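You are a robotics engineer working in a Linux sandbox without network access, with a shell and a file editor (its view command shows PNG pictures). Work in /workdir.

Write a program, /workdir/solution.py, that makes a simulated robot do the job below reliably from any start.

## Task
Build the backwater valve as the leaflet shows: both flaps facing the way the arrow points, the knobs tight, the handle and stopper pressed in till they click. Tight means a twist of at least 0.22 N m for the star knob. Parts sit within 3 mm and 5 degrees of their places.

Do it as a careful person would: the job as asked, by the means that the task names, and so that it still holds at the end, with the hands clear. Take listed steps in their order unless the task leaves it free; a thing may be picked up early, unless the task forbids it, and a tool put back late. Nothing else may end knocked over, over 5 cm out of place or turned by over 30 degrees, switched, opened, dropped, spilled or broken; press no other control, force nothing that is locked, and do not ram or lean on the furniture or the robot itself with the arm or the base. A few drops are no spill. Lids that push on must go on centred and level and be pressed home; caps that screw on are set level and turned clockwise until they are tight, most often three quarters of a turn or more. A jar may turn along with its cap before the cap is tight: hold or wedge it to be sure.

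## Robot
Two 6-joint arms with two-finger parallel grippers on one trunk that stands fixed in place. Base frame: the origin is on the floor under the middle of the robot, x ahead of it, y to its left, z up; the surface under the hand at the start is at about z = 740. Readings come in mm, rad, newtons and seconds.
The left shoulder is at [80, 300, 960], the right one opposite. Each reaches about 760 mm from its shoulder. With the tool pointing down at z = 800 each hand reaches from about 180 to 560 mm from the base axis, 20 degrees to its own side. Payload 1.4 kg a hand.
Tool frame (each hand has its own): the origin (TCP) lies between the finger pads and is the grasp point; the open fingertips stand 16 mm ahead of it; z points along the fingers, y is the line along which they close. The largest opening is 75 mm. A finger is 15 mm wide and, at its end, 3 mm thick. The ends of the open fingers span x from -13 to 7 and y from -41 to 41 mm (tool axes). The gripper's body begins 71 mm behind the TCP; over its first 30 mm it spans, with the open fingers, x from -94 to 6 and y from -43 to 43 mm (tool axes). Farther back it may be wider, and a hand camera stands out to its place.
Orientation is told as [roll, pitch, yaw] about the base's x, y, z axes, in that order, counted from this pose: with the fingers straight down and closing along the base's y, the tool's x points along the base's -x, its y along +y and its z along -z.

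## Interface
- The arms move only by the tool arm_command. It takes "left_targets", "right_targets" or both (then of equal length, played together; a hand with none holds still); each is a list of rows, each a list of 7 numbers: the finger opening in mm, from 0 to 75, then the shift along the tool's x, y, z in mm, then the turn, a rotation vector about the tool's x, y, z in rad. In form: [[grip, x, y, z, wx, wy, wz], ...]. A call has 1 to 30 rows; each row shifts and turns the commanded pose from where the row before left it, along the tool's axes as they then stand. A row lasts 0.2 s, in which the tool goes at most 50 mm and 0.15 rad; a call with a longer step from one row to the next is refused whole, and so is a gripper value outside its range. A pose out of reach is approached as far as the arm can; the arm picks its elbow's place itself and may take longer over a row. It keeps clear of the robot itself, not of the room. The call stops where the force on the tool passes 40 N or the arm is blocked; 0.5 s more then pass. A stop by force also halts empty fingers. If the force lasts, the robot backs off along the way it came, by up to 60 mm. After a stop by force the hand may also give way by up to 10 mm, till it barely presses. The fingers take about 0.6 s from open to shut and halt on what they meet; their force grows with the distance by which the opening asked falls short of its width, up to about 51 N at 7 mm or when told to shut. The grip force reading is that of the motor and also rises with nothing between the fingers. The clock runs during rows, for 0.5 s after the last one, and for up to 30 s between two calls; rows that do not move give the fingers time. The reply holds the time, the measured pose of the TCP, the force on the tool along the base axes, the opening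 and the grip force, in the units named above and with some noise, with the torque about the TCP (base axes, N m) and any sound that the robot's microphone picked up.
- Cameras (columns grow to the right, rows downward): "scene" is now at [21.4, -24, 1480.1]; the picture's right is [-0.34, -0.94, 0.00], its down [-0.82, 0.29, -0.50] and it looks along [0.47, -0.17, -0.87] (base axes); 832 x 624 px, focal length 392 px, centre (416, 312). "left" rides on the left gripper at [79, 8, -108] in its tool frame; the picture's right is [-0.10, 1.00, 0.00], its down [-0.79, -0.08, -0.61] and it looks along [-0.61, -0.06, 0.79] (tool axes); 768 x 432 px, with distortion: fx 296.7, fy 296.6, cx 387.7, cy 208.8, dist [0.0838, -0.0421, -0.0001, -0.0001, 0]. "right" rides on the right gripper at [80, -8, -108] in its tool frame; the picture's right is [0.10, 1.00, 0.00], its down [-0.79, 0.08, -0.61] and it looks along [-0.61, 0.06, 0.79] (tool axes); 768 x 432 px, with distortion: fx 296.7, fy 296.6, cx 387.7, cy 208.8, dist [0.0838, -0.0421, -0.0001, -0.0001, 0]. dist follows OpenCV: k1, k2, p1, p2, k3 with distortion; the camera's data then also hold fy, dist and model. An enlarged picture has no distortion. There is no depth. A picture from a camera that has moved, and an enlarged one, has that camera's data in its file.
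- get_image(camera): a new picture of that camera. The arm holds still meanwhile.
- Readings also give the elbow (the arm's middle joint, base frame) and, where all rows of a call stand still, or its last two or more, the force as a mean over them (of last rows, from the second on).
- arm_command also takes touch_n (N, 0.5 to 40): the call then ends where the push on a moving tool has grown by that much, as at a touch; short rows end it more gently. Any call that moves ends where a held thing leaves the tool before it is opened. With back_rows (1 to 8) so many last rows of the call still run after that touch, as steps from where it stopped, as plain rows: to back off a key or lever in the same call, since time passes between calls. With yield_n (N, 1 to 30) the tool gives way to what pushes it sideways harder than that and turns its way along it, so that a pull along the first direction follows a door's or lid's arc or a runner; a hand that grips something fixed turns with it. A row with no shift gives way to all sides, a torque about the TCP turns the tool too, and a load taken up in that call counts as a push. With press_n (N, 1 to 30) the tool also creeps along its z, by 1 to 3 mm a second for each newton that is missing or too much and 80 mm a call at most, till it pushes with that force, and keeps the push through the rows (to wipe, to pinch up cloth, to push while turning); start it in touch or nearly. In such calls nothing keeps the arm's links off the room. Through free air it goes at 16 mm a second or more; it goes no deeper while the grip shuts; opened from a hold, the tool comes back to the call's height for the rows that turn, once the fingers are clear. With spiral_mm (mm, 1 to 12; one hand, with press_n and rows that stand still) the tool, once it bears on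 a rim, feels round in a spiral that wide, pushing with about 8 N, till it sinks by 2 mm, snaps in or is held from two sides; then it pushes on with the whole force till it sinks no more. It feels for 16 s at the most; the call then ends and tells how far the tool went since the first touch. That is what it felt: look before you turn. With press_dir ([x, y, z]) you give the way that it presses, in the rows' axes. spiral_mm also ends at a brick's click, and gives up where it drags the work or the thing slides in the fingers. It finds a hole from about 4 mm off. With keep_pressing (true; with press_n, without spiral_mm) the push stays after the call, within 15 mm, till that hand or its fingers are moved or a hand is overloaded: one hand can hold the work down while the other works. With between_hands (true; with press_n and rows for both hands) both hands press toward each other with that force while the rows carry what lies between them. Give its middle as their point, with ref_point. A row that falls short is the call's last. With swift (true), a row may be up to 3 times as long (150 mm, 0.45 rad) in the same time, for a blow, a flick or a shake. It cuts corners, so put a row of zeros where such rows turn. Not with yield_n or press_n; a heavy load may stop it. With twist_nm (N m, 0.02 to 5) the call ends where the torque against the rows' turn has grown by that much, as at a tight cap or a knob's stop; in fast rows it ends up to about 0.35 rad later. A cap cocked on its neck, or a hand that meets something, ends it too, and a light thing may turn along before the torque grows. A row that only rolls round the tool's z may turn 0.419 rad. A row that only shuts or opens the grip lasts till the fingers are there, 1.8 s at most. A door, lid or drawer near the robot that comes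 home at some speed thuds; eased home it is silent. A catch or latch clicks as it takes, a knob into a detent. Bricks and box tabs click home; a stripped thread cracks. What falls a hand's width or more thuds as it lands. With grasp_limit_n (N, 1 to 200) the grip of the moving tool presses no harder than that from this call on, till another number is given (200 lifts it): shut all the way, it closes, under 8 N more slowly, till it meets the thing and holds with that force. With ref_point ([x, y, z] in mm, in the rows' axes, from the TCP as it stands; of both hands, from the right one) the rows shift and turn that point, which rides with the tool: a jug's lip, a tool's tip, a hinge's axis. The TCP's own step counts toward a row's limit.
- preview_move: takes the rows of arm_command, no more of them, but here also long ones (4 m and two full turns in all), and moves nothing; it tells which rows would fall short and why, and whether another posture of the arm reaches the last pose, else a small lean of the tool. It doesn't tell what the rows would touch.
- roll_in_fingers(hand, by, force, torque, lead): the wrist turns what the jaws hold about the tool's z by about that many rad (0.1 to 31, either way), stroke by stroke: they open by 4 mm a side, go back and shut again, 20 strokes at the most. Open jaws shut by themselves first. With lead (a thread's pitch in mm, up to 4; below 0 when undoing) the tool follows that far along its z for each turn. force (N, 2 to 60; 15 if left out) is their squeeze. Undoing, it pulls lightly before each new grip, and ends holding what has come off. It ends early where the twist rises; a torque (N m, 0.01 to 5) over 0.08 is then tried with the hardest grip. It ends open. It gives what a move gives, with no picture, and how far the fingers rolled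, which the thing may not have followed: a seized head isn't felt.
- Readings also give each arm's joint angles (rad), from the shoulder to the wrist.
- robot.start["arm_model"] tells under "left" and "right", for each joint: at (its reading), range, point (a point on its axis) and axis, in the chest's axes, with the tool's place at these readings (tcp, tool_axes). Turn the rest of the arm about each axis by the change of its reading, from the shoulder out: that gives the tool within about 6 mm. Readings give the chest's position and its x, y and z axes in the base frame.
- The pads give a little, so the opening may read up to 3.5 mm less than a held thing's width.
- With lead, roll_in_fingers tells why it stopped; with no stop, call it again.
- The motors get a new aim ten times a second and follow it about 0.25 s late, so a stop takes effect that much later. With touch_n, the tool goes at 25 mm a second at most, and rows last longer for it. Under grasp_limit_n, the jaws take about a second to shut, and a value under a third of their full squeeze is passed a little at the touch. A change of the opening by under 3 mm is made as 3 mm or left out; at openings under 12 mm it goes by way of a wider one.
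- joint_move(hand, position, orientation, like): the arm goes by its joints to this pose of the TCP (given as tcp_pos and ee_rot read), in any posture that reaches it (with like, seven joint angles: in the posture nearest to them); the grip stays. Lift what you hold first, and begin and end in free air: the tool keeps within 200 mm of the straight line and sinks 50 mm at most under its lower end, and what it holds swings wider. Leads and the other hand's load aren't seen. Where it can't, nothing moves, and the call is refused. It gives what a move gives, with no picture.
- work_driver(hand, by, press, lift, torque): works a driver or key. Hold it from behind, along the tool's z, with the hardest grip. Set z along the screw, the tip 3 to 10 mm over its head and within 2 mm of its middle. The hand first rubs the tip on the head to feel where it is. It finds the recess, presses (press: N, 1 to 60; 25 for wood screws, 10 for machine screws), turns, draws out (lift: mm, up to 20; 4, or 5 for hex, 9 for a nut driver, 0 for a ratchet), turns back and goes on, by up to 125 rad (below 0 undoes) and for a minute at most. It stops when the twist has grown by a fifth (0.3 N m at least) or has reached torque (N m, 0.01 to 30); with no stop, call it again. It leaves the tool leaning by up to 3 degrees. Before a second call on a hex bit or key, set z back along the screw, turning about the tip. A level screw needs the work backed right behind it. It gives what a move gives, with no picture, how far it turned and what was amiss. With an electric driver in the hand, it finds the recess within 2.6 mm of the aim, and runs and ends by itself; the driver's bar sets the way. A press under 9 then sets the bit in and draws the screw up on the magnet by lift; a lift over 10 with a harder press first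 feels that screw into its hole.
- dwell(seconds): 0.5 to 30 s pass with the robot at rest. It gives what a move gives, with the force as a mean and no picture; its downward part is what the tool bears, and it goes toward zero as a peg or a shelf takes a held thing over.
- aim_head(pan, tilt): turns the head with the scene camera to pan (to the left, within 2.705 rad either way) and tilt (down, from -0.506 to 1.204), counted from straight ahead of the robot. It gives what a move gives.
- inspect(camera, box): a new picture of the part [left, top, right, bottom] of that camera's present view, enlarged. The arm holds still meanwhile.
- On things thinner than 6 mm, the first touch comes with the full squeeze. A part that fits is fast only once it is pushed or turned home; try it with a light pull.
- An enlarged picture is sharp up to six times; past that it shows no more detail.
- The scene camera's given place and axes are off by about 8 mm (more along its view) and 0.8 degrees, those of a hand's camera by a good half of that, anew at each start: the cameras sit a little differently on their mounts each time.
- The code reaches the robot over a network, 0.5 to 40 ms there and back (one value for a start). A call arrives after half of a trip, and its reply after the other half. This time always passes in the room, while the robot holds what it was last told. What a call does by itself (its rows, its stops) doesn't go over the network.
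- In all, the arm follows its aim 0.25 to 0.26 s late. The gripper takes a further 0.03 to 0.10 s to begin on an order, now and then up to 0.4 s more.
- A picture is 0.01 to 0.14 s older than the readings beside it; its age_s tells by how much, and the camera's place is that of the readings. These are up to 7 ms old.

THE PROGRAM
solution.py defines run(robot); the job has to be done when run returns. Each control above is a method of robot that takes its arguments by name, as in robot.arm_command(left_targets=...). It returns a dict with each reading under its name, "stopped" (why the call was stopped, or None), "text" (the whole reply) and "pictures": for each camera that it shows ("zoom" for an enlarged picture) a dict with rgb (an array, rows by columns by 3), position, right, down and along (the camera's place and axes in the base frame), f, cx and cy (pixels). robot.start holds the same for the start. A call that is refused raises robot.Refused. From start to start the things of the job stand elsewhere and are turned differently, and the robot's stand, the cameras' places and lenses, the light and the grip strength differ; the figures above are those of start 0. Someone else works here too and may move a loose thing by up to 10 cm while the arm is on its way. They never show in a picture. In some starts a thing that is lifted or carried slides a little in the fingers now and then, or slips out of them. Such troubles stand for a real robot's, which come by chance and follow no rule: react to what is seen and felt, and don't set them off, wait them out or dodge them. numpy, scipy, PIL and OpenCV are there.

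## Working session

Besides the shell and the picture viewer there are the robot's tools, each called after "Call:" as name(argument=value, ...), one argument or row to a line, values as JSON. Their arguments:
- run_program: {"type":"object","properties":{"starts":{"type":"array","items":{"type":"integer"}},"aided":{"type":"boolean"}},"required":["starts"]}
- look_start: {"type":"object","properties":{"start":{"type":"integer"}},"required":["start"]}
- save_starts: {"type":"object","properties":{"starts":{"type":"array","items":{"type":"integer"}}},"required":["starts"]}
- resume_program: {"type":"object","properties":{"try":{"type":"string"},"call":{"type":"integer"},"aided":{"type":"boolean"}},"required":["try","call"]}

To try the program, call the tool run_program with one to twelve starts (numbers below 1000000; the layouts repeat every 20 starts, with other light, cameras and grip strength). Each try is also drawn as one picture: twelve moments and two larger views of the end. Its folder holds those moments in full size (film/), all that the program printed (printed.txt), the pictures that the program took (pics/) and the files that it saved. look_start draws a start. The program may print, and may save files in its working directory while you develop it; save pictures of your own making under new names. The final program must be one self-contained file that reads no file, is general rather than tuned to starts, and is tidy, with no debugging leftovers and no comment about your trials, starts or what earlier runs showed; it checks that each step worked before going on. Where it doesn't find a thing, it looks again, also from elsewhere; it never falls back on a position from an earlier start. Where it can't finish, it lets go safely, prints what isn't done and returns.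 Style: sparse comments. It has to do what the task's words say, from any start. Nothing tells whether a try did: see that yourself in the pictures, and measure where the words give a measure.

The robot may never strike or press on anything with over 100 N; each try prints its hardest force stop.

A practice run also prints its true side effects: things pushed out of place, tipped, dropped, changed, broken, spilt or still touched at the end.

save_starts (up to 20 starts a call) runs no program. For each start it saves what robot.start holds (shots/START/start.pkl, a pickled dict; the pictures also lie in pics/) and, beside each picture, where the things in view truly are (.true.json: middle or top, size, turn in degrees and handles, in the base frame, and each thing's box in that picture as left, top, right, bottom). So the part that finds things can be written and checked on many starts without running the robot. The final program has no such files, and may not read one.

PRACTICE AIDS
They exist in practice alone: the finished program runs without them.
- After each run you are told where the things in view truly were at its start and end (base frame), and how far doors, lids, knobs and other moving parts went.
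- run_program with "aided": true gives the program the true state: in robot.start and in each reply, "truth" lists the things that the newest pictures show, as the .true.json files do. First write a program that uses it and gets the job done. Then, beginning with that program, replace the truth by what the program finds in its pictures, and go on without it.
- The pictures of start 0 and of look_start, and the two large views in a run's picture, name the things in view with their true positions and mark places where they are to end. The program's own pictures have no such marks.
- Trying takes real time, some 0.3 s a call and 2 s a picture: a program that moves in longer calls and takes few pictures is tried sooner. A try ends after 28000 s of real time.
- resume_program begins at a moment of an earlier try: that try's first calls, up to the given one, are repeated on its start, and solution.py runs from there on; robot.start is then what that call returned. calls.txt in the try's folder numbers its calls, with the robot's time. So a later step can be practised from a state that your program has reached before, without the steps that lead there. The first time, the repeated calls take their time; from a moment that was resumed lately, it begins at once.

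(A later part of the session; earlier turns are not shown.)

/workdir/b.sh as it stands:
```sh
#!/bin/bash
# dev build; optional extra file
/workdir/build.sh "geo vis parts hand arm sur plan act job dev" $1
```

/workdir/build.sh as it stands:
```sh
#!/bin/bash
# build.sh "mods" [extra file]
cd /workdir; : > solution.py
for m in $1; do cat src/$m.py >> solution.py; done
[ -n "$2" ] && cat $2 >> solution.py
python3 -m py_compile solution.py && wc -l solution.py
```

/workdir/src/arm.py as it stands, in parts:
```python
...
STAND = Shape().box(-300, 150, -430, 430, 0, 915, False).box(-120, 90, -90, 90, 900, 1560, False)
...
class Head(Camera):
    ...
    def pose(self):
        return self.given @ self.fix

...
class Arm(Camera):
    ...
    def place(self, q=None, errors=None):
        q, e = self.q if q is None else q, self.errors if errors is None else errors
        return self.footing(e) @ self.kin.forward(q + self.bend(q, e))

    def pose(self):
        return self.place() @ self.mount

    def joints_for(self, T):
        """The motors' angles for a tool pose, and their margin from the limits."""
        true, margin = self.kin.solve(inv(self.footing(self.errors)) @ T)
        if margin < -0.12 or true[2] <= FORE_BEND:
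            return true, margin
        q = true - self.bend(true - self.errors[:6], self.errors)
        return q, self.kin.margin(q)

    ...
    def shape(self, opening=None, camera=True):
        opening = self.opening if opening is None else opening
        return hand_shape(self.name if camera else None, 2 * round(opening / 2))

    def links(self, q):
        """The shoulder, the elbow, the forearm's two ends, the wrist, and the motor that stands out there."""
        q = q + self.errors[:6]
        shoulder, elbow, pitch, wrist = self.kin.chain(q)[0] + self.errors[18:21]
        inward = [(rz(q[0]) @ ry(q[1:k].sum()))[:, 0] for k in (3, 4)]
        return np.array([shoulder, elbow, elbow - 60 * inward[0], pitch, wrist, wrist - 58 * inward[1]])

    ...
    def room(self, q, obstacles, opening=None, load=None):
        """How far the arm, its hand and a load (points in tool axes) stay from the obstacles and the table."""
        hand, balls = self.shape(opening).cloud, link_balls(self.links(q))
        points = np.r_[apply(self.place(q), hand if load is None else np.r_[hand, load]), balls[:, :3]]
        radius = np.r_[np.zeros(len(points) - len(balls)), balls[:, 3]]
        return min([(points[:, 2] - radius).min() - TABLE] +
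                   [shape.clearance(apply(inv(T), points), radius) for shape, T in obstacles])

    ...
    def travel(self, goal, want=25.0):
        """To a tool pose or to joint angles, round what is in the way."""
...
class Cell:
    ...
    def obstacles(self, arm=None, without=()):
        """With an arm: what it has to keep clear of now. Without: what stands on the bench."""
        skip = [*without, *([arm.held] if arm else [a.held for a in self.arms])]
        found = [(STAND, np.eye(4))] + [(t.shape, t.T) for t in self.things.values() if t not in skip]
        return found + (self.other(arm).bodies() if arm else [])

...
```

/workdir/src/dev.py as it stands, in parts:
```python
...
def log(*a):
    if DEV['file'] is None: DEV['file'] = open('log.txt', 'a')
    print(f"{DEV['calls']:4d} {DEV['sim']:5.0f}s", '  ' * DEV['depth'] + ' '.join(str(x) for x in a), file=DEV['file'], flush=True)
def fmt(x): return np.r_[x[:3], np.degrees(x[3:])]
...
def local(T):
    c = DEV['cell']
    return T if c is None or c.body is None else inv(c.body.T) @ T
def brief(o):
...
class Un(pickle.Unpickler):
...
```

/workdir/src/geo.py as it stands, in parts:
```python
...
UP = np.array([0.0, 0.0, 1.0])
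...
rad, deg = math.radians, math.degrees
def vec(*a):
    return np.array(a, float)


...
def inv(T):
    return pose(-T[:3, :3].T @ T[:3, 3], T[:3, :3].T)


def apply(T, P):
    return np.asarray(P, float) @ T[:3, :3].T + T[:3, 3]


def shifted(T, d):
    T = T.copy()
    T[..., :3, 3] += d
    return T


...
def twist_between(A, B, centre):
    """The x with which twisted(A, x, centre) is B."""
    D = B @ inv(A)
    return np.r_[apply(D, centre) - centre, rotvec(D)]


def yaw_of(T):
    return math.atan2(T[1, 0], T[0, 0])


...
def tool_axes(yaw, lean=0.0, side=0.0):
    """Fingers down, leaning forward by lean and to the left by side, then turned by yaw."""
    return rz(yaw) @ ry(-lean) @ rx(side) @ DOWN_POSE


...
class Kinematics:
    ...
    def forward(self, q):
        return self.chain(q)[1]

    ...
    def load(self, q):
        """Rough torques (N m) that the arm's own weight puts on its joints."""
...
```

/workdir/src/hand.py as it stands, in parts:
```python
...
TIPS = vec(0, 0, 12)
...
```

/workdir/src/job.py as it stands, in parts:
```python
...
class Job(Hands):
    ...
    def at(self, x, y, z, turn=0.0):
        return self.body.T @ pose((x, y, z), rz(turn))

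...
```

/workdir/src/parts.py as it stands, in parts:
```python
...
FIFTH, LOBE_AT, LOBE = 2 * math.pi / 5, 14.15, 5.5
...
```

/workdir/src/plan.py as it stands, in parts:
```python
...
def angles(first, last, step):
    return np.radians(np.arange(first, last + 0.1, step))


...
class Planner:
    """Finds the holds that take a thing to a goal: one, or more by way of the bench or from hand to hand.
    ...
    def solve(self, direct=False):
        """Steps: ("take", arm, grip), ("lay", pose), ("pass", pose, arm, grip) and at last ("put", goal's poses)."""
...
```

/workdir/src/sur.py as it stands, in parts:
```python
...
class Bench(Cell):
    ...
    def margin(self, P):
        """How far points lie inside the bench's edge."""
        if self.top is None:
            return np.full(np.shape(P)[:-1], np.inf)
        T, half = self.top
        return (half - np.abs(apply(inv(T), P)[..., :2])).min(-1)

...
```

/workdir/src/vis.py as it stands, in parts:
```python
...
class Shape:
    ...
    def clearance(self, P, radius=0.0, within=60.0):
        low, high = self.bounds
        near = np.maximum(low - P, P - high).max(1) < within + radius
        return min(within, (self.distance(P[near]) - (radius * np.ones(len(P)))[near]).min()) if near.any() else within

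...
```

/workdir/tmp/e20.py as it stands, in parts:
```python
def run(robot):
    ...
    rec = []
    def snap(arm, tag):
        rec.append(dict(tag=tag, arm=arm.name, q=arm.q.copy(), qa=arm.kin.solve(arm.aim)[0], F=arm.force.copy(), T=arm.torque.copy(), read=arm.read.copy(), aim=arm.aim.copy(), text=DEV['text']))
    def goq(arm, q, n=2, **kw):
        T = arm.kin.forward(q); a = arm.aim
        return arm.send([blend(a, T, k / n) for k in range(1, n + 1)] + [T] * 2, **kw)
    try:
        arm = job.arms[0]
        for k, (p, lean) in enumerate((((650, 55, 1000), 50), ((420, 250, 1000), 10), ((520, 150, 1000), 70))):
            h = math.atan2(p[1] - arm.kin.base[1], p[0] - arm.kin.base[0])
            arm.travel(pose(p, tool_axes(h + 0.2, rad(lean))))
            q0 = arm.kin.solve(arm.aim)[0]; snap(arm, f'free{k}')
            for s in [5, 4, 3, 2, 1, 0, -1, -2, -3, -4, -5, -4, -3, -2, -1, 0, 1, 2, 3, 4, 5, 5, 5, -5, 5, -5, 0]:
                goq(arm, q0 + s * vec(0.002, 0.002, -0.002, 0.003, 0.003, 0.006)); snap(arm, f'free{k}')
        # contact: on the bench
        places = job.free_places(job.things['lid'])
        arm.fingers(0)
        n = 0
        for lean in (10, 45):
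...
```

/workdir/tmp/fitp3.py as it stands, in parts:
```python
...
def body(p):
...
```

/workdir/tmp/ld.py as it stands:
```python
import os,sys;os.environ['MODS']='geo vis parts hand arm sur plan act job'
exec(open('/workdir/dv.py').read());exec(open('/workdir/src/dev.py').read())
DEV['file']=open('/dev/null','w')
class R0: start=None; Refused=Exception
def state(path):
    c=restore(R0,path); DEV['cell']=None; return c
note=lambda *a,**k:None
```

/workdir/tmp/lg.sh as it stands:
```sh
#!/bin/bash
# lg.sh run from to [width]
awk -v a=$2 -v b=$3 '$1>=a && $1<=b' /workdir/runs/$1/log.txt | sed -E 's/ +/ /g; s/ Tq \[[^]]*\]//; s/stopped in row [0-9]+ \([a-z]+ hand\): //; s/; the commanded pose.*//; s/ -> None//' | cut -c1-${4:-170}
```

```bash
cd /workdir; cat > tmp/q1.py <<'EOF'
exec(open('tmp/ld.py').read())
c=state('runs/019_start2/state_59.pkl'); arm=c.arms[0]
T=c.body.T@pose((-94.3,70.2,43.7))
for q in [(0.3,0.85,0.6,0.8,0.2,0.1),(0.2,0.2,1.6,1.0,0.1,-0.3),(0.2,0.5,1.5,-0.1,0.3,0.5)]:
    q=vec(*q); print(arm.place(q)[:3,3], deg(math.acos(-arm.place(q)[2,2])), arm.kin.margin(q), arm.room(q,c.obstacles(arm)))
print(arm.kin.low, arm.kin.high)
EOF
python3 tmp/q1.py
```

```text
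[ 641.9   459.89 1039.68] 51.83517715132114 0.3598 60.0
[413.47 346.23 984.36] 20.536157075079522 0.53589 60.0
[ 652.72  398.71 1031.72] 71.77648771079802 1.2358863267948965 60.0
[-3.02 -1.54  0.24 -1.54 -1.54 -2.06] [2.58 2.06 3.05 1.54 1.54 2.06]
```

```bash
cd /workdir; python3 - <<'EOF'
s=open('tmp/e20.py').read()
s=s.replace("for k, (p, lean) in enumerate((((650, 55, 1000), 50), ((420, 250, 1000), 10), ((520, 150, 1000), 70))):\n            h = math.atan2(p[1] - arm.kin.base[1], p[0] - arm.kin.base[0])\n            arm.travel(pose(p, tool_axes(h + 0.2, rad(lean))))",
"for k, q in enumerate([(0.3,0.85,0.6,0.8,0.2,0.1),(0.2,0.2,1.6,1.0,0.1,-0.3),(0.2,0.5,1.5,-0.1,0.3,0.5)]):\n            arm.travel(vec(*q))")
open('tmp/e20.py','w').write(s)
EOF
./b.sh tmp/e20.py
```

```text
2438 solution.py
```

Call:
resume_program(
  try="019_start2",
  call=59,
  aided=true,
)

```text
start 2: the program ran to its end; ended at 266 s after 105 calls; force stops 2, the hardest at 43 N; side effects: none; picture: runs/021_start2/film.png
truly, at the start (base frame, mm): steel flap gate middle [567.0, 204.0, 815.0], turned -178.0 degrees; black flap gate middle [637.0, 206.0, 815.0], turned -178.0 degrees; lid gasket middle [404.0, 229.0, 757.0], turned -90.0 degrees; backwater valve lid middle [600.0, -415.0, 758.0], turned 85.0 degrees; star knob middle [350.0, 65.0, 753.0], turned 76.0 degrees; star knob middle [357.0, -31.0, 753.0], turned 53.0 degrees; star knob middle [398.0, -177.0, 753.0], turned 10.0 degrees; star knob middle [416.0, 48.0, 753.0], turned -129.0 degrees; locking handle middle [481.0, -221.0, 752.0], turned -95.0 degrees; test stopper middle [434.0, -75.0, 756.0], turned -91.0 degrees; lever block middle [415.0, -290.0, 757.0], turned -90.0 degrees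; gasket rest middle [404.0, 229.0, 748.0], turned -90.0 degrees; gate rack middle [607.0, 205.0, 762.0], turned 2.0 degrees
truly, at the end (base frame, mm): steel flap gate middle [567.0, 204.0, 815.0], turned -178.0 degrees; black flap gate middle [637.0, 206.0, 815.0], turned -178.0 degrees; lid gasket middle [404.0, 229.0, 757.0], turned -90.0 degrees; backwater valve lid middle [600.0, -415.0, 758.0], turned 85.0 degrees; star knob middle [350.0, 65.0, 753.0], turned 76.0 degrees; star knob middle [357.0, -31.0, 753.0], turned 53.0 degrees; star knob middle [398.0, -177.0, 753.0], turned 10.0 degrees; star knob middle [416.0, 48.0, 753.0], turned -129.0 degrees; locking handle middle [481.0, -221.0, 752.0], turned -95.0 degrees; test stopper middle [434.0, -75.0, 756.0], turned -91.0 degrees
```

```bash
cd /workdir; cat > tmp/q2.py <<'EOF'
exec(open('tmp/ld.py').read())
import matplotlib; matplotlib.use('Agg'); import matplotlib.pyplot as plt
rec=pickle.load(open('runs/021_start2/rec.pkl','rb'))
c=state('runs/019_start2/state_59.pkl'); arm=c.arms[0]
print(rec[3]['text'][:1500])
fig,ax=plt.subplots(3,6,figsize=(18,9))
for k in range(3):
    R=[r for r in rec if r['tag']==f'free{k}']; qa=np.array([r['qa'] for r in R]); q=np.array([r['q'] for r in R])
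    for j in range(6):
        ax[k,j].plot((qa[:22,j]-qa[0,j])*1e3,(q[:22,j]-qa[0,j])*1e3,'.-'); ax[k,j].plot((qa[22:,j]-qa[0,j])*1e3,(q[22:,j]-qa[0,j])*1e3,'rx'); ax[k,j].axline((0,0),slope=1,c='k',lw=.5); ax[k,j].grid()
plt.tight_layout(); plt.savefig('tmp/a.png',dpi=70)
def jac(q):
    T0 = arm.kin.forward(q)
    return np.array([twist_between(T0, arm.kin.forward(q + 1e-5 * d), T0[:3, 3]) / 1e-5 for d in np.eye(6)]).T
for r in rec:
    if r['tag'][:4]!='free':
        J=jac(r['q']); tau=J.T@np.r_[r['F'],r['T']*1000]/1000
        print(r['tag'],'F',r['F'],'pos',r['read'][:3,3].round(1),'dq',((r['q']-r['qa'])*1e3).round(0),'tau',tau.round(2))
EOF
python3 tmp/q2.py; grep -E "STOP" runs/021_start2/log.txt | cut -c1-200
```

```text
 146   232s      STOPPED stopped in row 10 (left hand): the force on the tool changed by as much as was asked; the commanded pose now lies on the row's line, as far along as the tool got
 154   245s    STOPPED stopped in row 3 (left hand): the force on the tool passed its limit at 43 N (the readings are from after the stop); the commanded pose is now the measured one
 158   253s      STOPPED stopped in row 11 (left hand): the force on the tool changed by as much as was asked; the commanded pose now lies on the row's line, as far along as the tool got
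 161   258s    STOPPED stopped in row 6 (left hand): the force on the tool passed its limit at 43 N (the readings are from after the stop); the commanded pose is now the measured oneTraceback (most recent call last):
  File "/workdir/tmp/q2.py", line 2, in <module>
    import matplotlib; matplotlib.use('Agg'); import matplotlib.pyplot as plt
    ^^^^^^^^^^^^^^^^^
ModuleNotFoundError: No module named 'matplotlib'
```

```bash
cd /workdir; cat > tmp/q2.py <<'EOF'
exec(open('tmp/ld.py').read())
rec=pickle.load(open('runs/021_start2/rec.pkl','rb'))
c=state('runs/019_start2/state_59.pkl'); arm=c.arms[0]
print(rec[3]['text'][:900])
for k in range(2):
    R=[r for r in rec if r['tag']==f'free{k}']; qa=np.array([r['qa'] for r in R]); q=np.array([r['q'] for r in R])
    for j in range(6):
        print(k,j,'aim',' '.join(f'{v:4.0f}' for v in (qa[:,j]-qa[0,j])*1e3)) if k==0 and j in (0,2,3,5) else 0
        print(k,j,'lag',' '.join(f'{v:4.1f}' for v in (q[:,j]-qa[:,j])*1e3))
def jac(q):
    T0 = arm.kin.forward(q)
    return np.array([twist_between(T0, arm.kin.forward(q + 1e-5 * d), T0[:3, 3]) / 1e-5 for d in np.eye(6)]).T
for r in rec:
    if r['tag'][:4]!='free':
        J=jac(r['q']); tau=J.T@np.r_[r['F'],r['T']*1000]/1000
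        print(r['tag'],'F',r['F'],'pos',r['read'][:3,3].round(1),'dq',((r['q']-r['qa'])*1e3).round(0),'tau',tau.round(2))
EOF
python3 tmp/q2.py
```

```text
time_s: 111.8
left_tcp_pos: [652.0, 454.1, 1037.6]
left_ee_rot: [-0.056, -0.899, 0.101]
left_contact_force: [-0.3, -0.2, -0.9]
left_mean force: [-2.07, -0.72, -0.64]
left_ft_torque: [0.03, 0.01, 0.0]
left_opening: 75.1
left_finger_force: 0.1
left_joint angles: [-0.304, 0.855, 0.0, 0.593, 0.81, 1.358, -0.127]
left_elbow: [269.0, 365.0, 1133.2]
right_tcp_pos: [155.1, -544.7, 1081.8]
right_ee_rot: [0.012, -0.541, -1.204]
right_contact_force: [-0.3, 0.3, 0.0]
right_mean force: [-0.15, 0.2, -0.11]
right_ft_torque: [-0.03, -0.05, 0.04]
right_opening: 75.1
right_finger_force: 0.1
right_joint angles: [-1.208, -0.291, 0.0, 1.705, 1.187, 1.557, -0.003]
right_elbow: [40.0, -247.9, 1213.1]
left joints allow a turn about the tool's z of: [1.92, -2.094]
chest position: [0.2, -0.0, 960.0]
chest axes: [[1.0, 0.0, 0.0], [0.0, 1.0, 0.0], [0.0, 0.0, 1.0]]
head pan, tilt: [-0.026, 0.969]
0 0 aim    0   10    8    6    4    2    0   -2   -4   -6   -8  -10   -8   -6   -4   -2    0    2    4    6    8   10   10   10  -10   10  -10    0
0 0 lag  1.3 -2.4 -2.7 -2.7 -2.2 -3.3 -2.6 -0.4 -3.7 -4.2 -2.8 -3.2 -3.2 -3.4 -3.8 -4.3 -2.6 -4.2 -4.7 -3.2 -2.4 -5.4 -5.4 -5.4 -1.1 -0.7 -2.0 -0.8
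0 1 lag -10.5 -12.4 -7.9  0.2 19.0 -1.4  2.0 -3.1  3.0  8.1  8.8 -0.3  9.9  4.9 -2.1 -7.0 -3.1  7.2 11.0 -0.1 -2.7 -8.4 -8.0 -9.0  0.5  0.3 -10.2 -6.6
0 2 aim    0  -10   -8   -6   -4   -2    0    2    4    6    8   10    8    6    4    2    0   -2   -4   -6   -8  -10  -10  -10   10  -10   10    0
0 2 lag 18.7 24.4 15.9 -1.6 -39.5  7.6 -1.2  4.4  2.3 -13.9 -20.1  7.8 -17.5 -9.8 11.8 14.5  6.9 -12.0 -19.7  6.7 10.2 24.3 23.2 24.9  5.2 -0.3 26.7 16.6
0 3 aim    0   15   12    9    6    3    0   -3   -6   -9  -12  -15  -12   -9   -6   -3    0    3    6    9   12   15   15   15  -15   15  -15    0
0 3 lag -5.3 -12.9 -8.3  2.3 20.4 -1.3  3.8 -1.0 -0.1  7.8 12.3 -1.3  8.8  5.7 -8.0 -7.2 -6.0  5.2 12.4 -1.7 -7.3 -14.3 -13.6 -14.3 -1.1  2.6 -10.0 -6.7
0 4 lag  4.2 -0.6 -0.3  4.4  6.2  2.6  3.7  4.9 -1.1  1.1  3.3  0.2 -2.6 -2.0 -2.8 -2.4 -2.5 -3.2 -3.6  0.1 -0.6 -5.0 -5.0 -4.9  2.9  2.6  3.2 -1.1
0 5 aim    0   30   24   18   12    6   -0   -6  -12  -18  -24  -30  -24  -18  -12   -6   -0    6   12   18   24   30   30   30  -30   30  -30   -0
0 5 lag  1.1 -1.4  3.3 10.3  4.8  6.0 11.3  4.1  5.7 10.7  6.0  7.7  1.5 -1.3  2.2 -0.8 -4.5 -5.2  1.9  0.6 -3.9 -1.1 -1.1 -1.1  9.5 -0.4  8.5  1.7
1 0 lag  6.5  2.9  2.2  1.8 -0.7  0.0  1.1 -0.3 -2.5  2.6 -2.5  1.2  1.5 -1.8 -0.2 -2.0 -3.9 -5.8 -2.4 -4.4 -3.1  2.8  3.4  3.4  4.5  0.9  1.4 -2.9
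1 1 lag  0.1 -1.3  1.3  3.2  2.8  0.6  4.7  6.6  7.2  6.3  8.8  5.2  2.9 -2.7  4.7  2.3  0.9 -0.4 -1.6  1.3  0.8  1.5  3.3  3.3 11.4  1.8  2.8  0.7
1 2 lag -0.1 -3.3 -7.2 -7.8 -6.0  1.1 -5.6 -6.9 -8.4 -7.4 -15.5 -7.0 -6.5  4.0 -9.6 -3.8 -2.7 -2.1 -0.2 -6.1  1.4 -2.6 -4.7 -4.7 -14.9 -3.1 -2.6 -5.8
1 3 lag -0.6  0.5  4.8  6.9  7.7 -0.9  2.2  3.4  6.6  3.6  8.2  1.7 -0.3 -5.3  8.4  2.3  0.3 -1.7 -3.5  2.1 -2.3 -0.7  1.5  1.5  8.9 -2.5  3.5  1.5
1 4 lag  6.8  2.4  5.2  8.3  1.2  4.0  8.0  9.2  1.8  4.9 -2.2  1.8 -1.0 -3.7  1.8 -0.9 -4.3 -7.4 -1.0 -4.4 -5.8  2.0  2.7  2.7  7.4 -2.1  5.8 -4.7
1 5 lag 14.4  3.6  9.0  7.7  6.0  4.5  9.8  7.8  5.5  8.2  4.5  5.8  1.1 -0.7  1.1  2.1 -5.8 -5.9 -4.4 -4.0 -0.6  3.4  3.8  3.8 10.0 -1.0 10.2 -1.7
touch10 F [ 3.5  2.6 -0.2] pos [496.7 454.6 781.8] dq [-4. -3. -6.  8.  2. -2.] tau [ 0.55 -0.61 -1.32 -0.98 -0.17  0.02]
touch10 F [ 1.1 -0.3  1. ] pos [496.3 456.5 757.2] dq [0. 0. 0. 0. 0. 0.] tau [-0.27 -0.57 -0.49 -0.17  0.1  -0.07]
push10 F [ 2.3  0.8 11.2] pos [495.5 455.7 755.4] dq [ -1. -15.  -4.  -3.  -1.  -2.] tau [ 0.   -5.43 -3.37 -0.56  0.04 -0.05]
push10 F [ 0.2  1.3 22.2] pos [494.  456.1 753.5] dq [  1. -32.  -2. -13.   3.  -1.] tau [ 0.55 -9.84 -5.13 -0.05 -0.12  0.03]
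push10 F [ 0.6 -0.6 29.8] pos [490.  454.  746.7] dq [  0. -33. -25.   4.   4.  -1.] tau [ -0.36 -13.03  -6.53   0.19   0.28  -0.01]
push10 F [-2.2  1.  29.7] pos [493.2 452.6 750.1] dq [  0. -35. -11.  33.  -6.   3.] tau [  0.8  -12.61  -5.87   0.63  -0.07   0.07]
push10 F [ 2.6  1.3 36.7] pos [487.2 454.6 745.5] dq [ -1. -47. -20. -41.  17.  -3.] tau [  0.16 -16.54  -8.93  -0.41   0.23  -0.05]
push10 F [ 0.6 -2.1 28.4] pos [489.9 456.5 747.4] dq [ -5. -29. -25.  20.  43.  -8.] tau [ -1.02 -12.34  -6.06   0.3    0.64  -0.08]
push10 F [ 1.1  5.1 35.7] pos [490.5 450.2 745.7] dq [  5. -37. -24. -14. -28.   6.] tau [  2.08 -16.09  -8.65  -0.34  -0.57   0.11]
push10 F [-0.9  0.2 15.7] pos [496.5 453.7 754.6] dq [0. 0. 0. 0. 0. 0.] tau [ 0.22 -6.77 -3.25  0.22 -0.    0.05]
touch45 F [-2.9 -1.2  0.2] pos [659.5 450.1 786.4] dq [ -5. -18.  15.  -1.  -4.  -8.] tau [-0.28  0.41  0.85  0.59  0.06  0.01]
touch45 F [ 0.8 -0.6  1.6] pos [661.  452.2 757.9] dq [0. 0. 0. 0. 0. 0.] tau [-0.48 -1.06 -0.75 -0.31  0.13 -0.06]
push45 F [-6.2 -3.  14.3] pos [659.5 452.8 754. ] dq [ -1. -20.   0. -39. -10.   6.] tau [-0.86 -7.16 -2.99 -0.59 -0.16  0.04]
push45 F [-9.4 -4.5 24. ] pos [658.5 452.4 751.1] dq [ -4. -35. -20. -53. -24.   5.] tau [ -1.3  -12.2   -5.33  -1.17  -0.34   0.09]
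push45 F [-8.6 -2.5 13.4] pos [663.1 454.7 754.1] dq [0. 0. 0. 0. 0. 0.] tau [-0.22 -6.25 -2.05 -0.18 -0.38  0.1 ]
```

```bash
cd /workdir; for r in "019_start2 455 475" "019_start2 562 572" "019_start2 656 662" "019_start2 748 754" "019_start15 292 298" "019_start15 536 542"; do tmp/lg.sh $r 200 | grep "send\|TEXT" | head -5| cut -c1-150; echo; done; tmp/lg.sh 019_start2 884 903 200 | grep -v "~ \|gauge left\|settle" | sed -E 's/lead \[\[[^ ]* [^ ]* [^ ]* /lead /; s/the force on the tool changed[^|]*/STOP /' | cut -c1-170;  tmp/lg.sh 019_start2 984 994 200 | grep -v "~ \|gauge right\|settle" | sed -E 's/lead \[\[[^ ]* [^ ]* [^ ]* /lead /; s/the force on the tool changed[^|]*/STOP /' | cut -c1-170
```

```text
 455 739s send {'twist_nm': 0.25} | at [-108. 70.8 41.5] lag [ 8.8 -13.6 8.2] open 36.0 F [ 9. -7. -1.]
 457 745s send {'twist_nm': 0.25} | at [-94.8 70.3 39.2] lag [0. 0. 0.] open 37.1 F [-2. 1. 0.]
 459 753s send {'twist_nm': 0.36} | at [-105.6 72.1 41.6] lag [ 10.1 -16. 8.5] open 36.7 F [ 9. -9. -1.]
 461 763s send {'twist_nm': 0.36} | at [-108.4 71.2 43.6] lag [ 9.1 -13.2 10.6] open 36.4 F [ 7. -7. 1.]
 463 770s send {'twist_nm': 0.25} | at [-108.6 71. 42.9] lag [ 8.8 -13. 10.2] open 36.4 F [ 5. -7. 0.]

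 563 1047s send {'twist_nm': 0.25} | at [95.1 63.8 38.6] lag [-1.4 -1.7 -1.3] open 36.0 F [5. 2. 1.]
 565 1054s send {'twist_nm': 0.25} | at [94.9 66.4 41.2] lag [ 1.2 -1.5 1.6] open 36.4 F [4. 2. 5.]
 567 1061s send {'twist_nm': 0.25} | at [94.4 65.5 40.8] lag [ 0.4 -1. 1.3] open 36.4 F [4. 3. 4.]
 569 1068s send {'twist_nm': 0.25} | at [94.1 65.4 38.7] lag [ 0.2 -0.7 -0.5] open 36.4 F [4. 2. 5.]
 571 1075s send {'twist_nm': 0.25} | at [95. 66.6 40.2] lag [ 1.5 -1.6 1.2] open 36.4 F [-2. -1. -1.]

 657 1316s send {'twist_nm': 0.25} | at [-103.6 -80.9 42.6] lag [-0.6 -1.5 1.1] open 36.0 F [-4. -2. -4.]
 659 1324s send {'twist_nm': 0.25} | at [-101.2 -79.8 42.8] lag [ 0.5 -3.9 1.5] open 36.4 F [-2. -0. 0.]
 661 1330s send {'twist_nm': 0.25} | at [-101.6 -80.3 41.7] lag [ 0.1 -3.6 0.7] open 36.4 F [-3. -0. 0.]

 749 1579s send {'twist_nm': 0.25} | at [ 91.3 -82.2 39.4] lag [-0.3 -0.3 0.6] open 36.0 F [-2. -3. 0.]
 751 1586s send {'twist_nm': 0.25} | at [ 92.6 -81.2 38.9] lag [ 0.7 -1.5 0.4] open 36.4 F [ 0. 0. -0.]
 753 1593s send {'twist_nm': 0.25} | at [ 91.9 -81.7 39.1] lag [ 0.2 -0.8 0.8] open 36.4 F [-1. -1. -1.]

 293 524s send {'twist_nm': 0.25} | at [-98.7 68.6 41. ] lag [-0. -0.6 0.9] open 36.2 F [-1. 1. 1.]
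 295 531s send {'twist_nm': 0.25} | at [-100.2 67.9 39.8] lag [ 0.5 1. -0.1] open 36.2 F [ 2. -1. 2.]
 297 538s send {'twist_nm': 0.25} | at [-99.6 68.4 40.2] lag [0.5 0.2 0.6] open 36.4 F [ 2. -1. -0.]

 537 1134s send {'twist_nm': 0.25} | at [-101.1 -73.3 42.6] lag [ 2.5 -0.8 0. ] open 36.4 F [ 0. -1. 3.]
 539 1141s send {'twist_nm': 0.25} | at [-99.9 -72.9 41.6] lag [ 1.9 -1.9 -0.6] open 36.6 F [ 1. -0. 0.]
 541 1148s send {'twist_nm': 0.25} | at [-100.6 -72.9 41.2] lag [ 2.4 -1.4 -0.8] open 36.6 F [1. 0. 0.]

 891 1957s STOPPED STOP 
 891 1957s L glide <58.3,-9.7,39.2 y-89 t101> 15 touch_n=6 -> STOP | at [57.6 -7.5 67.5] lag [0. 0. 0.] open 55.4 F [-2. 2. 0.] 
 893 1957s `gauge <59.4,0.8,19.7 y-180 t0> lead [59.4, 0.8, 31.7]] true [571.0, -99.0, 940.0] y90.0 t1 
 894 1958s L glide <59.7,-9.2,75.3 y-89 t101> 40 | at [60.7 -9.2 71.2] lag [-0. -1. -4.1] open 55.4 F [ 0. -0. -0.] 
 894 1958s line_up left <58.0,0.3,27.1 y180 t0> [[ 0. 0. 0.]
 895 1959s L glide <58.3,-9.5,75.3 y-89 t102> 40 | at [59.7 -9.6 71.7] lag [-0.1 -1.5 -3.6] open 55.4 F [ 1. -0. -1.] 
 899 1961s `gauge <57.7,0.5,26.4 y180 t0> lead [57.7, 0.6, 38.4]] true [571.0, -97.0, 946.0] y90.0 t1 
 900 1964s STOPPED STOP 
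 900 1964s L glide <58.3,-9.6,39.2 y-89 t101> 15 touch_n=6 -> STOP | at [57.8 -9.6 66.7] lag [0. 0. 0.] open 55.4 F [ 1. -1. -1.] 
 902 1964s `gauge <58.2,0.1,18.9 y180 t1> lead [58.1, -0.1, 30.9]] true [570.0, -98.0, 938.0] y90.0 t2 
 902 1964s `put -> (left (<58.0,0.3,43.1 y180 t0> <58.0,0.3,27.1 y180 t0> <58.0,0.3,-8.9 y180 t0>)) cpu 27.8
 902 1964s press left
 903 1968s send {'press_n': 12} | at [58.2 -9.5 38.2] lag [ 0.2 -0.2 -29. ] open 55.4 F [-8. 3. 10.]
 988 2141s R glide <-64.0,-7.3,42.7 y-91 t133> 15 touch_n=6 | at [-64.6 -7.3 44.7] lag [0. 0.6 1.9] open 24.5 F [-1. 1. 3.] 
 990 2141s `gauge <-64.0,1.4,12.8 y15 t0> lead [-63.9, 1.3, 24.8]] true [571.0, 24.0, 918.0] y-64.0 t0 
 990 2141s `put -> (right (<-64.0,0.6,43.0 y15 t0> <-64.0,0.6,27.0 y15 t0> <-64.0,0.6,10.5 y15 t0>)) cpu 10.5
 990 2141s press right
 991 2145s send {'press_n': 12} | at [-62.9 -6. 42.1] lag [ 0.8 -0.3 -0.9] open 24.5 F [-6. -1. 12.]
 992 2148s TEXT heard: snap
 992 2148s send {'press_n': 20} | at [-62.6 -5.8 37.8] lag [ 1.1 -0.6 -5.2] open 24.5 F [-12. -3. 20.]
 993 2149s R glide <-60.8,-12.8,49.7 y-91 t131> 30 | at [-62.9 -6.8 41.2] lag [ 6.1 2.1 -8.5] open 24.5 F [-2. 1. 9.] 
 994 2150s R glide <-63.5,-8.1,46.5 y-91 t131> 30 | at [-63.7 -7.5 42.2] lag [ 0.6 0.2 -4.3] open 24.5 F [ 1. -0. 1.] 
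```

```bash
cd /workdir; f() { tmp/lg.sh $@ 200 | sed -E 's/lead \[\[[^ ]* [^ ]* [^ ]* /lead /; s/the force on the tool changed[^|]*/STOP /' | cut -c1-165 | grep -v "^ *\[\|clear_off\|scan\|review\|search"; }; f 019_start2 818 828; f 019_start2 829 856 | grep "PLAN\|clasp\|spot\|STOP"; echo; f 019_start15 462 471;  echo; f 019_start15 690 714 | grep -v "send\|travel"
```

```text
 818 1808s `locate -> handle 
 818 1808s put handle ((0 (<58.0,0.3,43.1 y-0 t0> <58.0,0.3,27.1 y-0 t0> <58.0,0.3,-8.9 y-0 t0>)) (0 (<58.0,0.3,43.1 y180 t0> <58.0,0.3,27.1 y180 t0> <58.0,0.3,-8.9 
 818 1808s PLAN handle 4.0 cpu 4.8: (take right w11([0,-5,18] 60)) (lay <138.6,-144.5,-133.7 y-61 t98>) (take right w56([0,-3,47] 75)) put <58.0,0.3,-8.9 y180 t0>
 818 1808s take handle right w11([0,-5,18] 60)
 818 1808s grab handle right w11([0,-5,18] 60)
 819 1814s R fingers 25.00 | at [ 503.9 -421.7 199.2] lag [-0.6 -0. 1.4] open 24.5 F [-1. -0. 1.] 
 820 1820s R travel <181.7,-89.3,-70.1 y-95 t142> | at [185.2 -90.7 -69.4] lag [-1.5 -3.5 0.8] open 24.5 F [ 0. -0. 0.] 
 821 1820s ~ spot HANDLE sup 0.76 n 258 moved [-2.1 1. 1.1 0.3 0.9 0.3]
 821 1820s spot right handle (8 8 2.50 0.01 0.01 0.10) -> <183.1,-61.5,-133.1 y-5 t97> 
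 822 1823s R glide <180.9,-89.0,-104.0 y-95 t143> 60 touch_n=14 | at [ 184.5 -89.3 -103.2] lag [-0.3 -3.6 0.8] open 24.5 F [0. 1. 0.] 
 823 1824s R settle <180.9,-89.0,-104.0 y-95 t143> 1.20 -> 1.17 | at [ 180.1 -88.2 -104.5] lag [ 0.4 0.4 -0.3] open 24.5 F [ 2. 1. -1.] 
 824 1824s ~ spot HANDLE sup 0.68 n 264 moved [ 1.1 -0. -0.3 -0.3 -0.1 -0.2]
 824 1824s spot right handle (8 8 2.50 0.01 0.01 0.10) -> <183.2,-60.4,-133.3 y-5 t97> 
 825 1826s R glide <181.0,-86.4,-129.2 y-95 t143> 25 touch_n=14 | at [ 179.4 -85.5 -128.2] lag [0.8 1.6 1. ] open 24.5 F [ 0. -0. 1.] 
 826 1827s R settle <181.0,-86.4,-129.2 y-95 t143> 1.20 -> 0.87 | at [ 180.5 -87. -129.6] lag [-0.3 0.3 -0.2] open 24.5 F [ 1. 1. -0.] 
 827 1828s R fingers 0 | at [ 180.6 -87.1 -129.7] lag [-0.4 0.2 -0.3] open 19.0 F [-0. 0. -0.] 
 828 1829s R fingers 25.00 | at [ 181.4 -87. -129.6] lag [-0.3 -0.6 -0.2] open 25.2 F [1. 1. 0.] 
 828 1829s TROUBLE in clasp : the handle was not gripped
 828 1829s TROUBLE in grab : the handle was not gripped
 828 1829s TROUBLE in take : the handle was not gripped
 828 1829s TROUBLE in put : the handle was not gripped
 828 1829s recover
 835 1841s PLAN handle 3.9 cpu 4.0: (take right w11([0,-5,18] 60)) (lay <427.4,-130.0,-133.7 y51 t98>) (take right w56([0,-3,47] 75)) put <58.0,0.3,-8.9 y180 t0>
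 838 1852s ~ spot HANDLE sup 0.75 n 260 moved [-1.7 1.1 0.3 -0.1 0.5 1.8]
 838 1852s spot right handle (8 8 2.50 0.01 0.01 0.10) -> <181.1,-62.0,-133.2 y-3 t97> 
 843 1857s ~ spot HANDLE sup 0.69 n 262 moved [ 1.5 -2. -0.5 -0.1 -0.1 -0.2]
 843 1857s spot right handle (8 8 2.50 0.01 0.01 0.10) -> <183.2,-60.5,-133.7 y-3 t97> 
 845 1860s clasp right handle w11([0,-5,18] 60) | at [ 181.9 -87.1 -128.4] lag [-0.2 -0.1 0.5] open 9.5 F [-0. -0. 1.] 
 847 1862s PLAN handle 3.7 cpu 2.3: (lay <-176.4,-200.5,-133.7 y84 t98>) (take left w56([0,-3,47] 75)) put <58.0,0.3,-8.9 y180 t0>
 852 1888s STOPPED STOP 
 852 1888s R glide <-150.5,-203.0,-131.8 y-5 t147> 12 touch_n=6 -> STOP | at [-151.3 -200.6 -128.6] lag [0. 0. 0.] open 9.5 F [ 1. -0. 0.] 
 855 1891s ~ spot HANDLE sup 0.77 n 267 moved [ 2.2 -4.3 2.6 -0.4 -0.3 0.1]
 855 1891s spot right handle (8 8 2.50 0.01 0.01 0.10) -> <-172.0,-198.5,-131.3 y84 t98> 
 855 1891s PLAN handle 0.3 cpu 0.1: (take left w56([0,-7,46] 75)) put <58.0,0.3,-8.9 y180 t0>

 462 1036s ~ spot KNOB sup 0.89 n 134 moved [-2.6 -0.2 2.7 0. -0.1 0.4]
 462 1036s spot right knob 3 (8 8 2.50 0.01 0.01 0.10) -> <56.0,-190.5,-147.3 y-6 t0> 
 463 1039s R glide <47.4,-191.1,-102.3 y18 t173> 60 touch_n=14 | at [ 47.4 -194.3 -104.7] lag [-2.3 2.2 -2.3] open 50.3 F [-1. 0. 1.] 
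 464 1040s R settle <47.4,-191.1,-102.3 y18 t173> 1.20 -> 1.09 | at [ 46.7 -190.3 -102.7] lag [ 0.5 -0. -0.2] open 50.3 F [-1. 1. -1.] 
 465 1040s ~ spot KNOB sup 0.82 n 144 moved [-0.1 -0.8 -1.1 0.5 -0.1 -0.2]
 465 1040s spot right knob 3 (8 8 2.50 0.01 0.01 0.10) -> <56.5,-190.1,-148.3 y-6 t1> 
 466 1041s TEXT right hand out of reach, approached as far as the arm can: row 3 (row 3: the arm would meet the robot's body; short by 3.0 mm and 0.0 rad)
 466 1041s R glide <59.5,-190.0,-125.7 y18 t173> 25 touch_n=14 | at [ 51.6 -189.5 -109.8] lag [0. 0. 0.] open 50.3 F [-0. 1. 0.] 
 467 1042s TEXT right hand out of reach, approached as far as the arm can: row 1 (row 1: the arm would meet the robot's body; short by 18.0 mm and 0.0 rad)
 468 1042s TEXT right hand out of reach, approached as far as the arm can: row 1 (row 1: the arm would meet the robot's body; short by 12.0 mm and 0.0 rad)
 469 1043s TEXT right hand out of reach, approached as far as the arm can: row 1 (row 1: the arm would meet the robot's body; short by 13.0 mm and 0.0 rad)
 470 1044s TEXT right hand out of reach, approached as far as the arm can: row 1 (row 1: the arm would meet the robot's body; short by 11.0 mm and 0.0 rad)
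 470 1044s R settle <59.5,-190.0,-125.7 y18 t173> 1.20 -> 11.05 | at [ 51.8 -189.6 -109.9] lag [2.9 2.4 7.9] open 50.3 F [ 1. -0. 1.] 
 471 1045s R glide <46.7,-190.3,-102.7 y18 t173> | at [ 46.9 -190. -103.4] lag [ 0.1 -0.3 -0.7] open 50.3 F [ 0. 0. -0.] 
 471 1045s TROUBLE in grab : the right hand met something
 471 1045s TROUBLE in take : the right hand met something
 471 1045s TROUBLE in put : the right hand met something
 471 1045s recover

 708 1659s STOPPED the torque grew by the amount asked
 710 1662s STOPPED the torque grew by the amount asked
 711 1663s R fingers 53.90 | at [ 96. -80.5 37.9] lag [-0.3 0. 0.1] open 54.1 F [ 0. -1. 0.] 
 711 1663s leave right
 712 1664s R glide <93.6,-83.2,87.8 y-130 t172> | at [ 94.3 -82.9 86.1] lag [-0.2 -0.8 -1.7] open 54.1 F [ 0. -1. -1.] 
 713 1666s examine knob 4 <97.0,-77.0,11.0 y20 t0> (1.50 0.30)
 714 1666s ~ examine KNOB sup 0.88 n 202 moved [-0.2 0.2 0.9 0.3 0.9 2.1]
 714 1666s `examine -> True 
 714 1666s === CHECKPOINT knob 4 done real 1595s cpu 113s pics 172
 714 1666s === STEP handle
 714 1666s locate handle <56.9,0.1,-8.0 y0 t0> (1.50 0.05)
```

```bash
cd /workdir; f() { tmp/lg.sh $@ 200 | sed -E 's/lead \[\[[^ ]* [^ ]* [^ ]* /lead /; s/the force on the tool changed[^|]*/STOP /' | cut -c1-165 | grep -v "^ *\[\|clear_off\|scan\|review\|search"; }; f 019_start15 680 707 | grep -v "travel"; cat > tmp/q3.py <<'EOF'
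exec(open('tmp/ld.py').read())
c=state('runs/019_start15/state_458.pkl'); arm=c.arms[1]
print(c.body.T[:3,3], deg(yaw_of(c.body.T)))
k=c.things['knob 3']; pl=Planner(c,k,[(0,[c.at(-97,-77,z,a-t) for z,t in ((40,0),(12,0),(11,FIFTH))]) for a in angles(0,348,12)]).solve()
g=pl[0][2]; T=k.T@g.T; print(brief(local(T)), T[:3,3])
for d in (0,16,25):
    q,m=arm.joints_for(shifted(T,d*UP)); print(q,m, arm.room(q,[(STAND,np.eye(4))],50), STAND.clearance(apply(arm.place(q),arm.shape(50).cloud)), arm.links(q).round())
EOF
python3 tmp/q3.py
```

```text
 680 1561s send {'twist_nm': 0.25} | at [ 94.2 -79. 39.1] lag [-1.4 -1. 2.3] open 37.2 F [ 2. -3. 1.]
 682 1568s send {'twist_nm': 0.25} | at [ 94.5 -78.8 38.4] lag [-1.4 -1.4 2. ] open 37.2 F [-5. 3. 0.]
 684 1575s send {'twist_nm': 0.25} | at [ 94.3 -79.1 38.9] lag [-1.5 -1. 2.7] open 37.2 F [-1. -0. 0.]
 686 1582s send {'twist_nm': 0.25} | at [ 94.8 -78.8 38.7] lag [-1.6 -1.5 2.8] open 37.4 F [-3. 1. -1.]
 688 1590s send {'twist_nm': 0.25} | at [ 93.7 -79.4 38.6] lag [-1.3 -0.4 2.9] open 37.4 F [-2. -1. 0.]
 690 1596s send {'twist_nm': 0.25} | at [ 94.3 -79.4 38.2] lag [-1.7 -0.8 2.9] open 37.4 F [-1. 1. -1.]
 692 1604s send {'twist_nm': 0.25} | at [ 94.6 -79. 38. ] lag [-1.6 -1.2 2.8] open 37.4 F [-2. -1. 0.]
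 694 1611s send {'twist_nm': 0.25} | at [ 94.5 -79.2 38.2] lag [-1.7 -1.1 3.3] open 37.4 F [-1. 1. 0.]
 696 1618s send {'twist_nm': 0.25} | at [ 94.7 -79.1 38.4] lag [-1.7 -1.3 3.8] open 37.4 F [-3. 0. 0.]
 698 1624s send {'twist_nm': 0.25} | at [ 95.4 -79.5 38.1] lag [-2.5 -1.4 3.7] open 37.4 F [-0. 1. 0.]
 700 1631s send {'twist_nm': 0.25} | at [ 94.8 -79.4 37.9] lag [-2. -1.1 3.8] open 37.4 F [-2. 1. 0.]
 702 1638s send {'twist_nm': 0.25} | at [ 95.7 -79.4 37.4] lag [-2.6 -1.7 3.5] open 37.2 F [-2. 1. -1.]
 704 1645s send {'twist_nm': 0.25} | at [ 94.7 -79.8 37.5] lag [-2.2 -0.8 3.9] open 37.2 F [-3. 1. -0.]
 706 1652s send {'twist_nm': 0.25} | at [ 94.7 -80.1 37.3] lag [-2.4 -0.6 4. ] open 37.2 F [-3. 1. 0.]
[ 374.89 -436.4   890.  ] -135.56902755182867
<202.1,-341.3,762.7 y-118 t173> [ 202.1  -341.34  762.72]
[ 0.12  0.2   2.7   0.35  0.11 -1.03] 0.35052379189142835 5.04310863592633 5.04310863592633 [[  70. -301.  961.]
 [ 123. -295. 1219.]
 [ 181. -289. 1233.]
 [ 238. -282.  995.]
 [ 232. -283.  921.]
 [ 290. -276.  917.]]
[ 0.12  0.12  2.69  0.45  0.11 -1.03] 0.36687958647084873 5.043060120070152 5.043060120070152 [[  70. -301.  961.]
 [ 102. -298. 1223.]
 [ 158. -291. 1242.]
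 [ 238. -282. 1011.]
 [ 232. -283.  937.]
 [ 290. -276.  933.]]
[ 0.12  0.08  2.68  0.51  0.11 -1.03] 0.3785392325858381 5.0430449769502275 5.0430449769502275 [[  70. -301.  961.]
 [  91. -299. 1224.]
 [ 146. -293. 1247.]
 [ 238. -282. 1020.]
 [ 232. -283.  946.]
 [ 290. -276.  942.]]
```

```bash
cd /workdir; cat > tmp/q4.py <<'EOF'
exec(open('tmp/ld.py').read())
import glob,re
out=collections.defaultdict(list)
for run in ('019_start2','019_start13','019_start15','019_start0','019_start1','019_start4'):
    c=state(sorted(glob.glob(f'runs/{run}/state_*.pkl'),key=lambda p:int(p.split('_')[-1][:-4]))[0])
    L=open(f'runs/{run}/log.txt').read().split('\n'); want=None
    for l in L:
        m=re.match(r'\s*(\d+)\s+\d+s\s+clasp (\w+) (.*?) (w\d+)',l)
        if m: want=m.groups()
        m=re.match(r'\s*(\d+)\s+\d+s\s+~ regard (\w+)',l)
        if m and want:
            u=Un(open(f'runs/{run}/n{int(m[1]):04d}_regard_{m[2]}.pkl','rb')); u.robot=None; d=u.load()
            arm=c.arms[want[1]=='right']; tool=d['view'].T@inv(arm.mount)
            x=twist_between(inv(tool)@d['prior'],inv(tool)@d['fit'].T,TIPS)
            out[(m[2],want[3] if m[2]!='KNOB' else '')].append((fmt(x).round(1),round(d['fit'].support,2),d['fit'].count)); want=None
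for k,v in out.items():
    print(k)
    for r in v[:7]: print('   ',*r)
EOF
python3 tmp/q4.py
```

```text
('GATE', 'w14')
    [-1.2  0.2  1.7 -0.2 -0.   0.2] 0.76 262
    [ 1.4 -0.1 -0.7  0.4  2.7 -0. ] 0.76 290
    [ 0.8  0.   1.  -0.1 -0.   0.3] 0.75 297
    [-0.2 -0.3 -0.1 -0.1  0.2  0. ] 0.69 250
    [ 0.2 -0.2  0.7  0.  -0.1  0.1] 0.81 240
('GATE', 'w44')
    [ 0.3  0.  -0.4 -0.   0.1 -0.1] 0.72 613
    [-0.   0.1 -0.1  0.  -0.1 -0.1] 0.77 616
    [ 1.  -0.2 -0.6  0.   0.2  0.1] 0.69 581
    [-2.8 -0.2  4.7  0.3  2.7  0.1] 0.76 543
    [-0.3 -0.2  0.2 -0.   0.  -0.1] 0.69 614
    [ 0.7  0.2 -1.5 -0.1 -1.5  0.1] 0.69 285
    [-0.2  0.3 -1.1  0.2 -1.3 -0.2] 0.7 285
('GATE', 'w6')
    [ 0.9 -0.3  3.9 -0.3 -2.9 -0.2] 0.89 224
    [ 0.8 -0.4  1.   0.  -0.9  0. ] 0.81 285
    [-0.2  0.3  1.1 -0.1  0.1  0.3] 0.74 298
    [-2.2 -0.7  2.2 -0.1 -2.7 -0.1] 0.84 222
    [-1.7 -0.4 -3.6 -0.5 -0.3  0.1] 0.73 195
    [-4.6  2.6  8.4 -3.3 -3.3 -3.5] 0.85 225
    [-1.6 -0.4  3.5 -0.5  1.2  0.1] 0.85 237
('GASKET', 'w28')
    [-2.6 -0.2  1.   0.1  0.   0.1] 0.65 499
    [ 0.2  0.  -0.4  0.1 -0.  -0. ] 0.85 371
    [-0.1 -0.2 -0.7  0.2 -0.  -0.2] 0.78 383
('GASKET', 'w26')
    [-1.5  0.   0.5 -0.1  0.   0. ] 0.71 261
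('LID', 'w14')
    [ 0.3  0.8  0.7 -0.3 -0.   0.2] 0.69 346
    [ 0.2 -0.4 -1.   0.5 -0.1  0.3] 0.72 371
    [ 1.4 -0.7 -0.3 -0.   0.  -0. ] 0.71 347
    [-0.5 -1.4  0.1 -0.  -0.1 -0.3] 0.69 353
('KNOB', '')
    [ 0.7  0.1 -1.3 -1.3 -0.6 -1.5] 0.83 127
    [ 0.5 -0.1 -0.8 -2.4 -1.6 -0.8] 0.8 127
    [ 1.3  0.1 -1.6 -2.1 -0.7 -0.9] 0.82 127
    [ 1.5 -0.1 -1.5  0.4 -0.2  0.4] 0.77 127
    [-0.5 -0.3  0.8 -0.8 -0.5 -1.3] 0.73 125
    [-0.6 -0.1  0.  -0.4 -0.5  0.3] 0.69 125
    [-0.9 -0.   1.   1.1  0.3  0.5] 0.75 121
('HANDLE', 'w11')
    [ 3.1  0.1 -0.8 -1.4  1.7  0. ] 0.64 239
('HANDLE', 'w56')
    [ 0.6  0.6  0.7 -0.6  1.  -0.5] 0.66 256
    [-2.3  0.1  2.8  0.1 -1.6 -0.1] 0.65 231
    [-0.6 -0.4  0.9 -2.1 -6.4 -1.1] 0.74 230
('STOPPER', 'w26')
    [ 0.1  0.1 -0.6 -0.   1.7  0.3] 0.67 177
    [-0.4 -0.1  0.6  0.2 -0.  -0.1] 0.75 165
```

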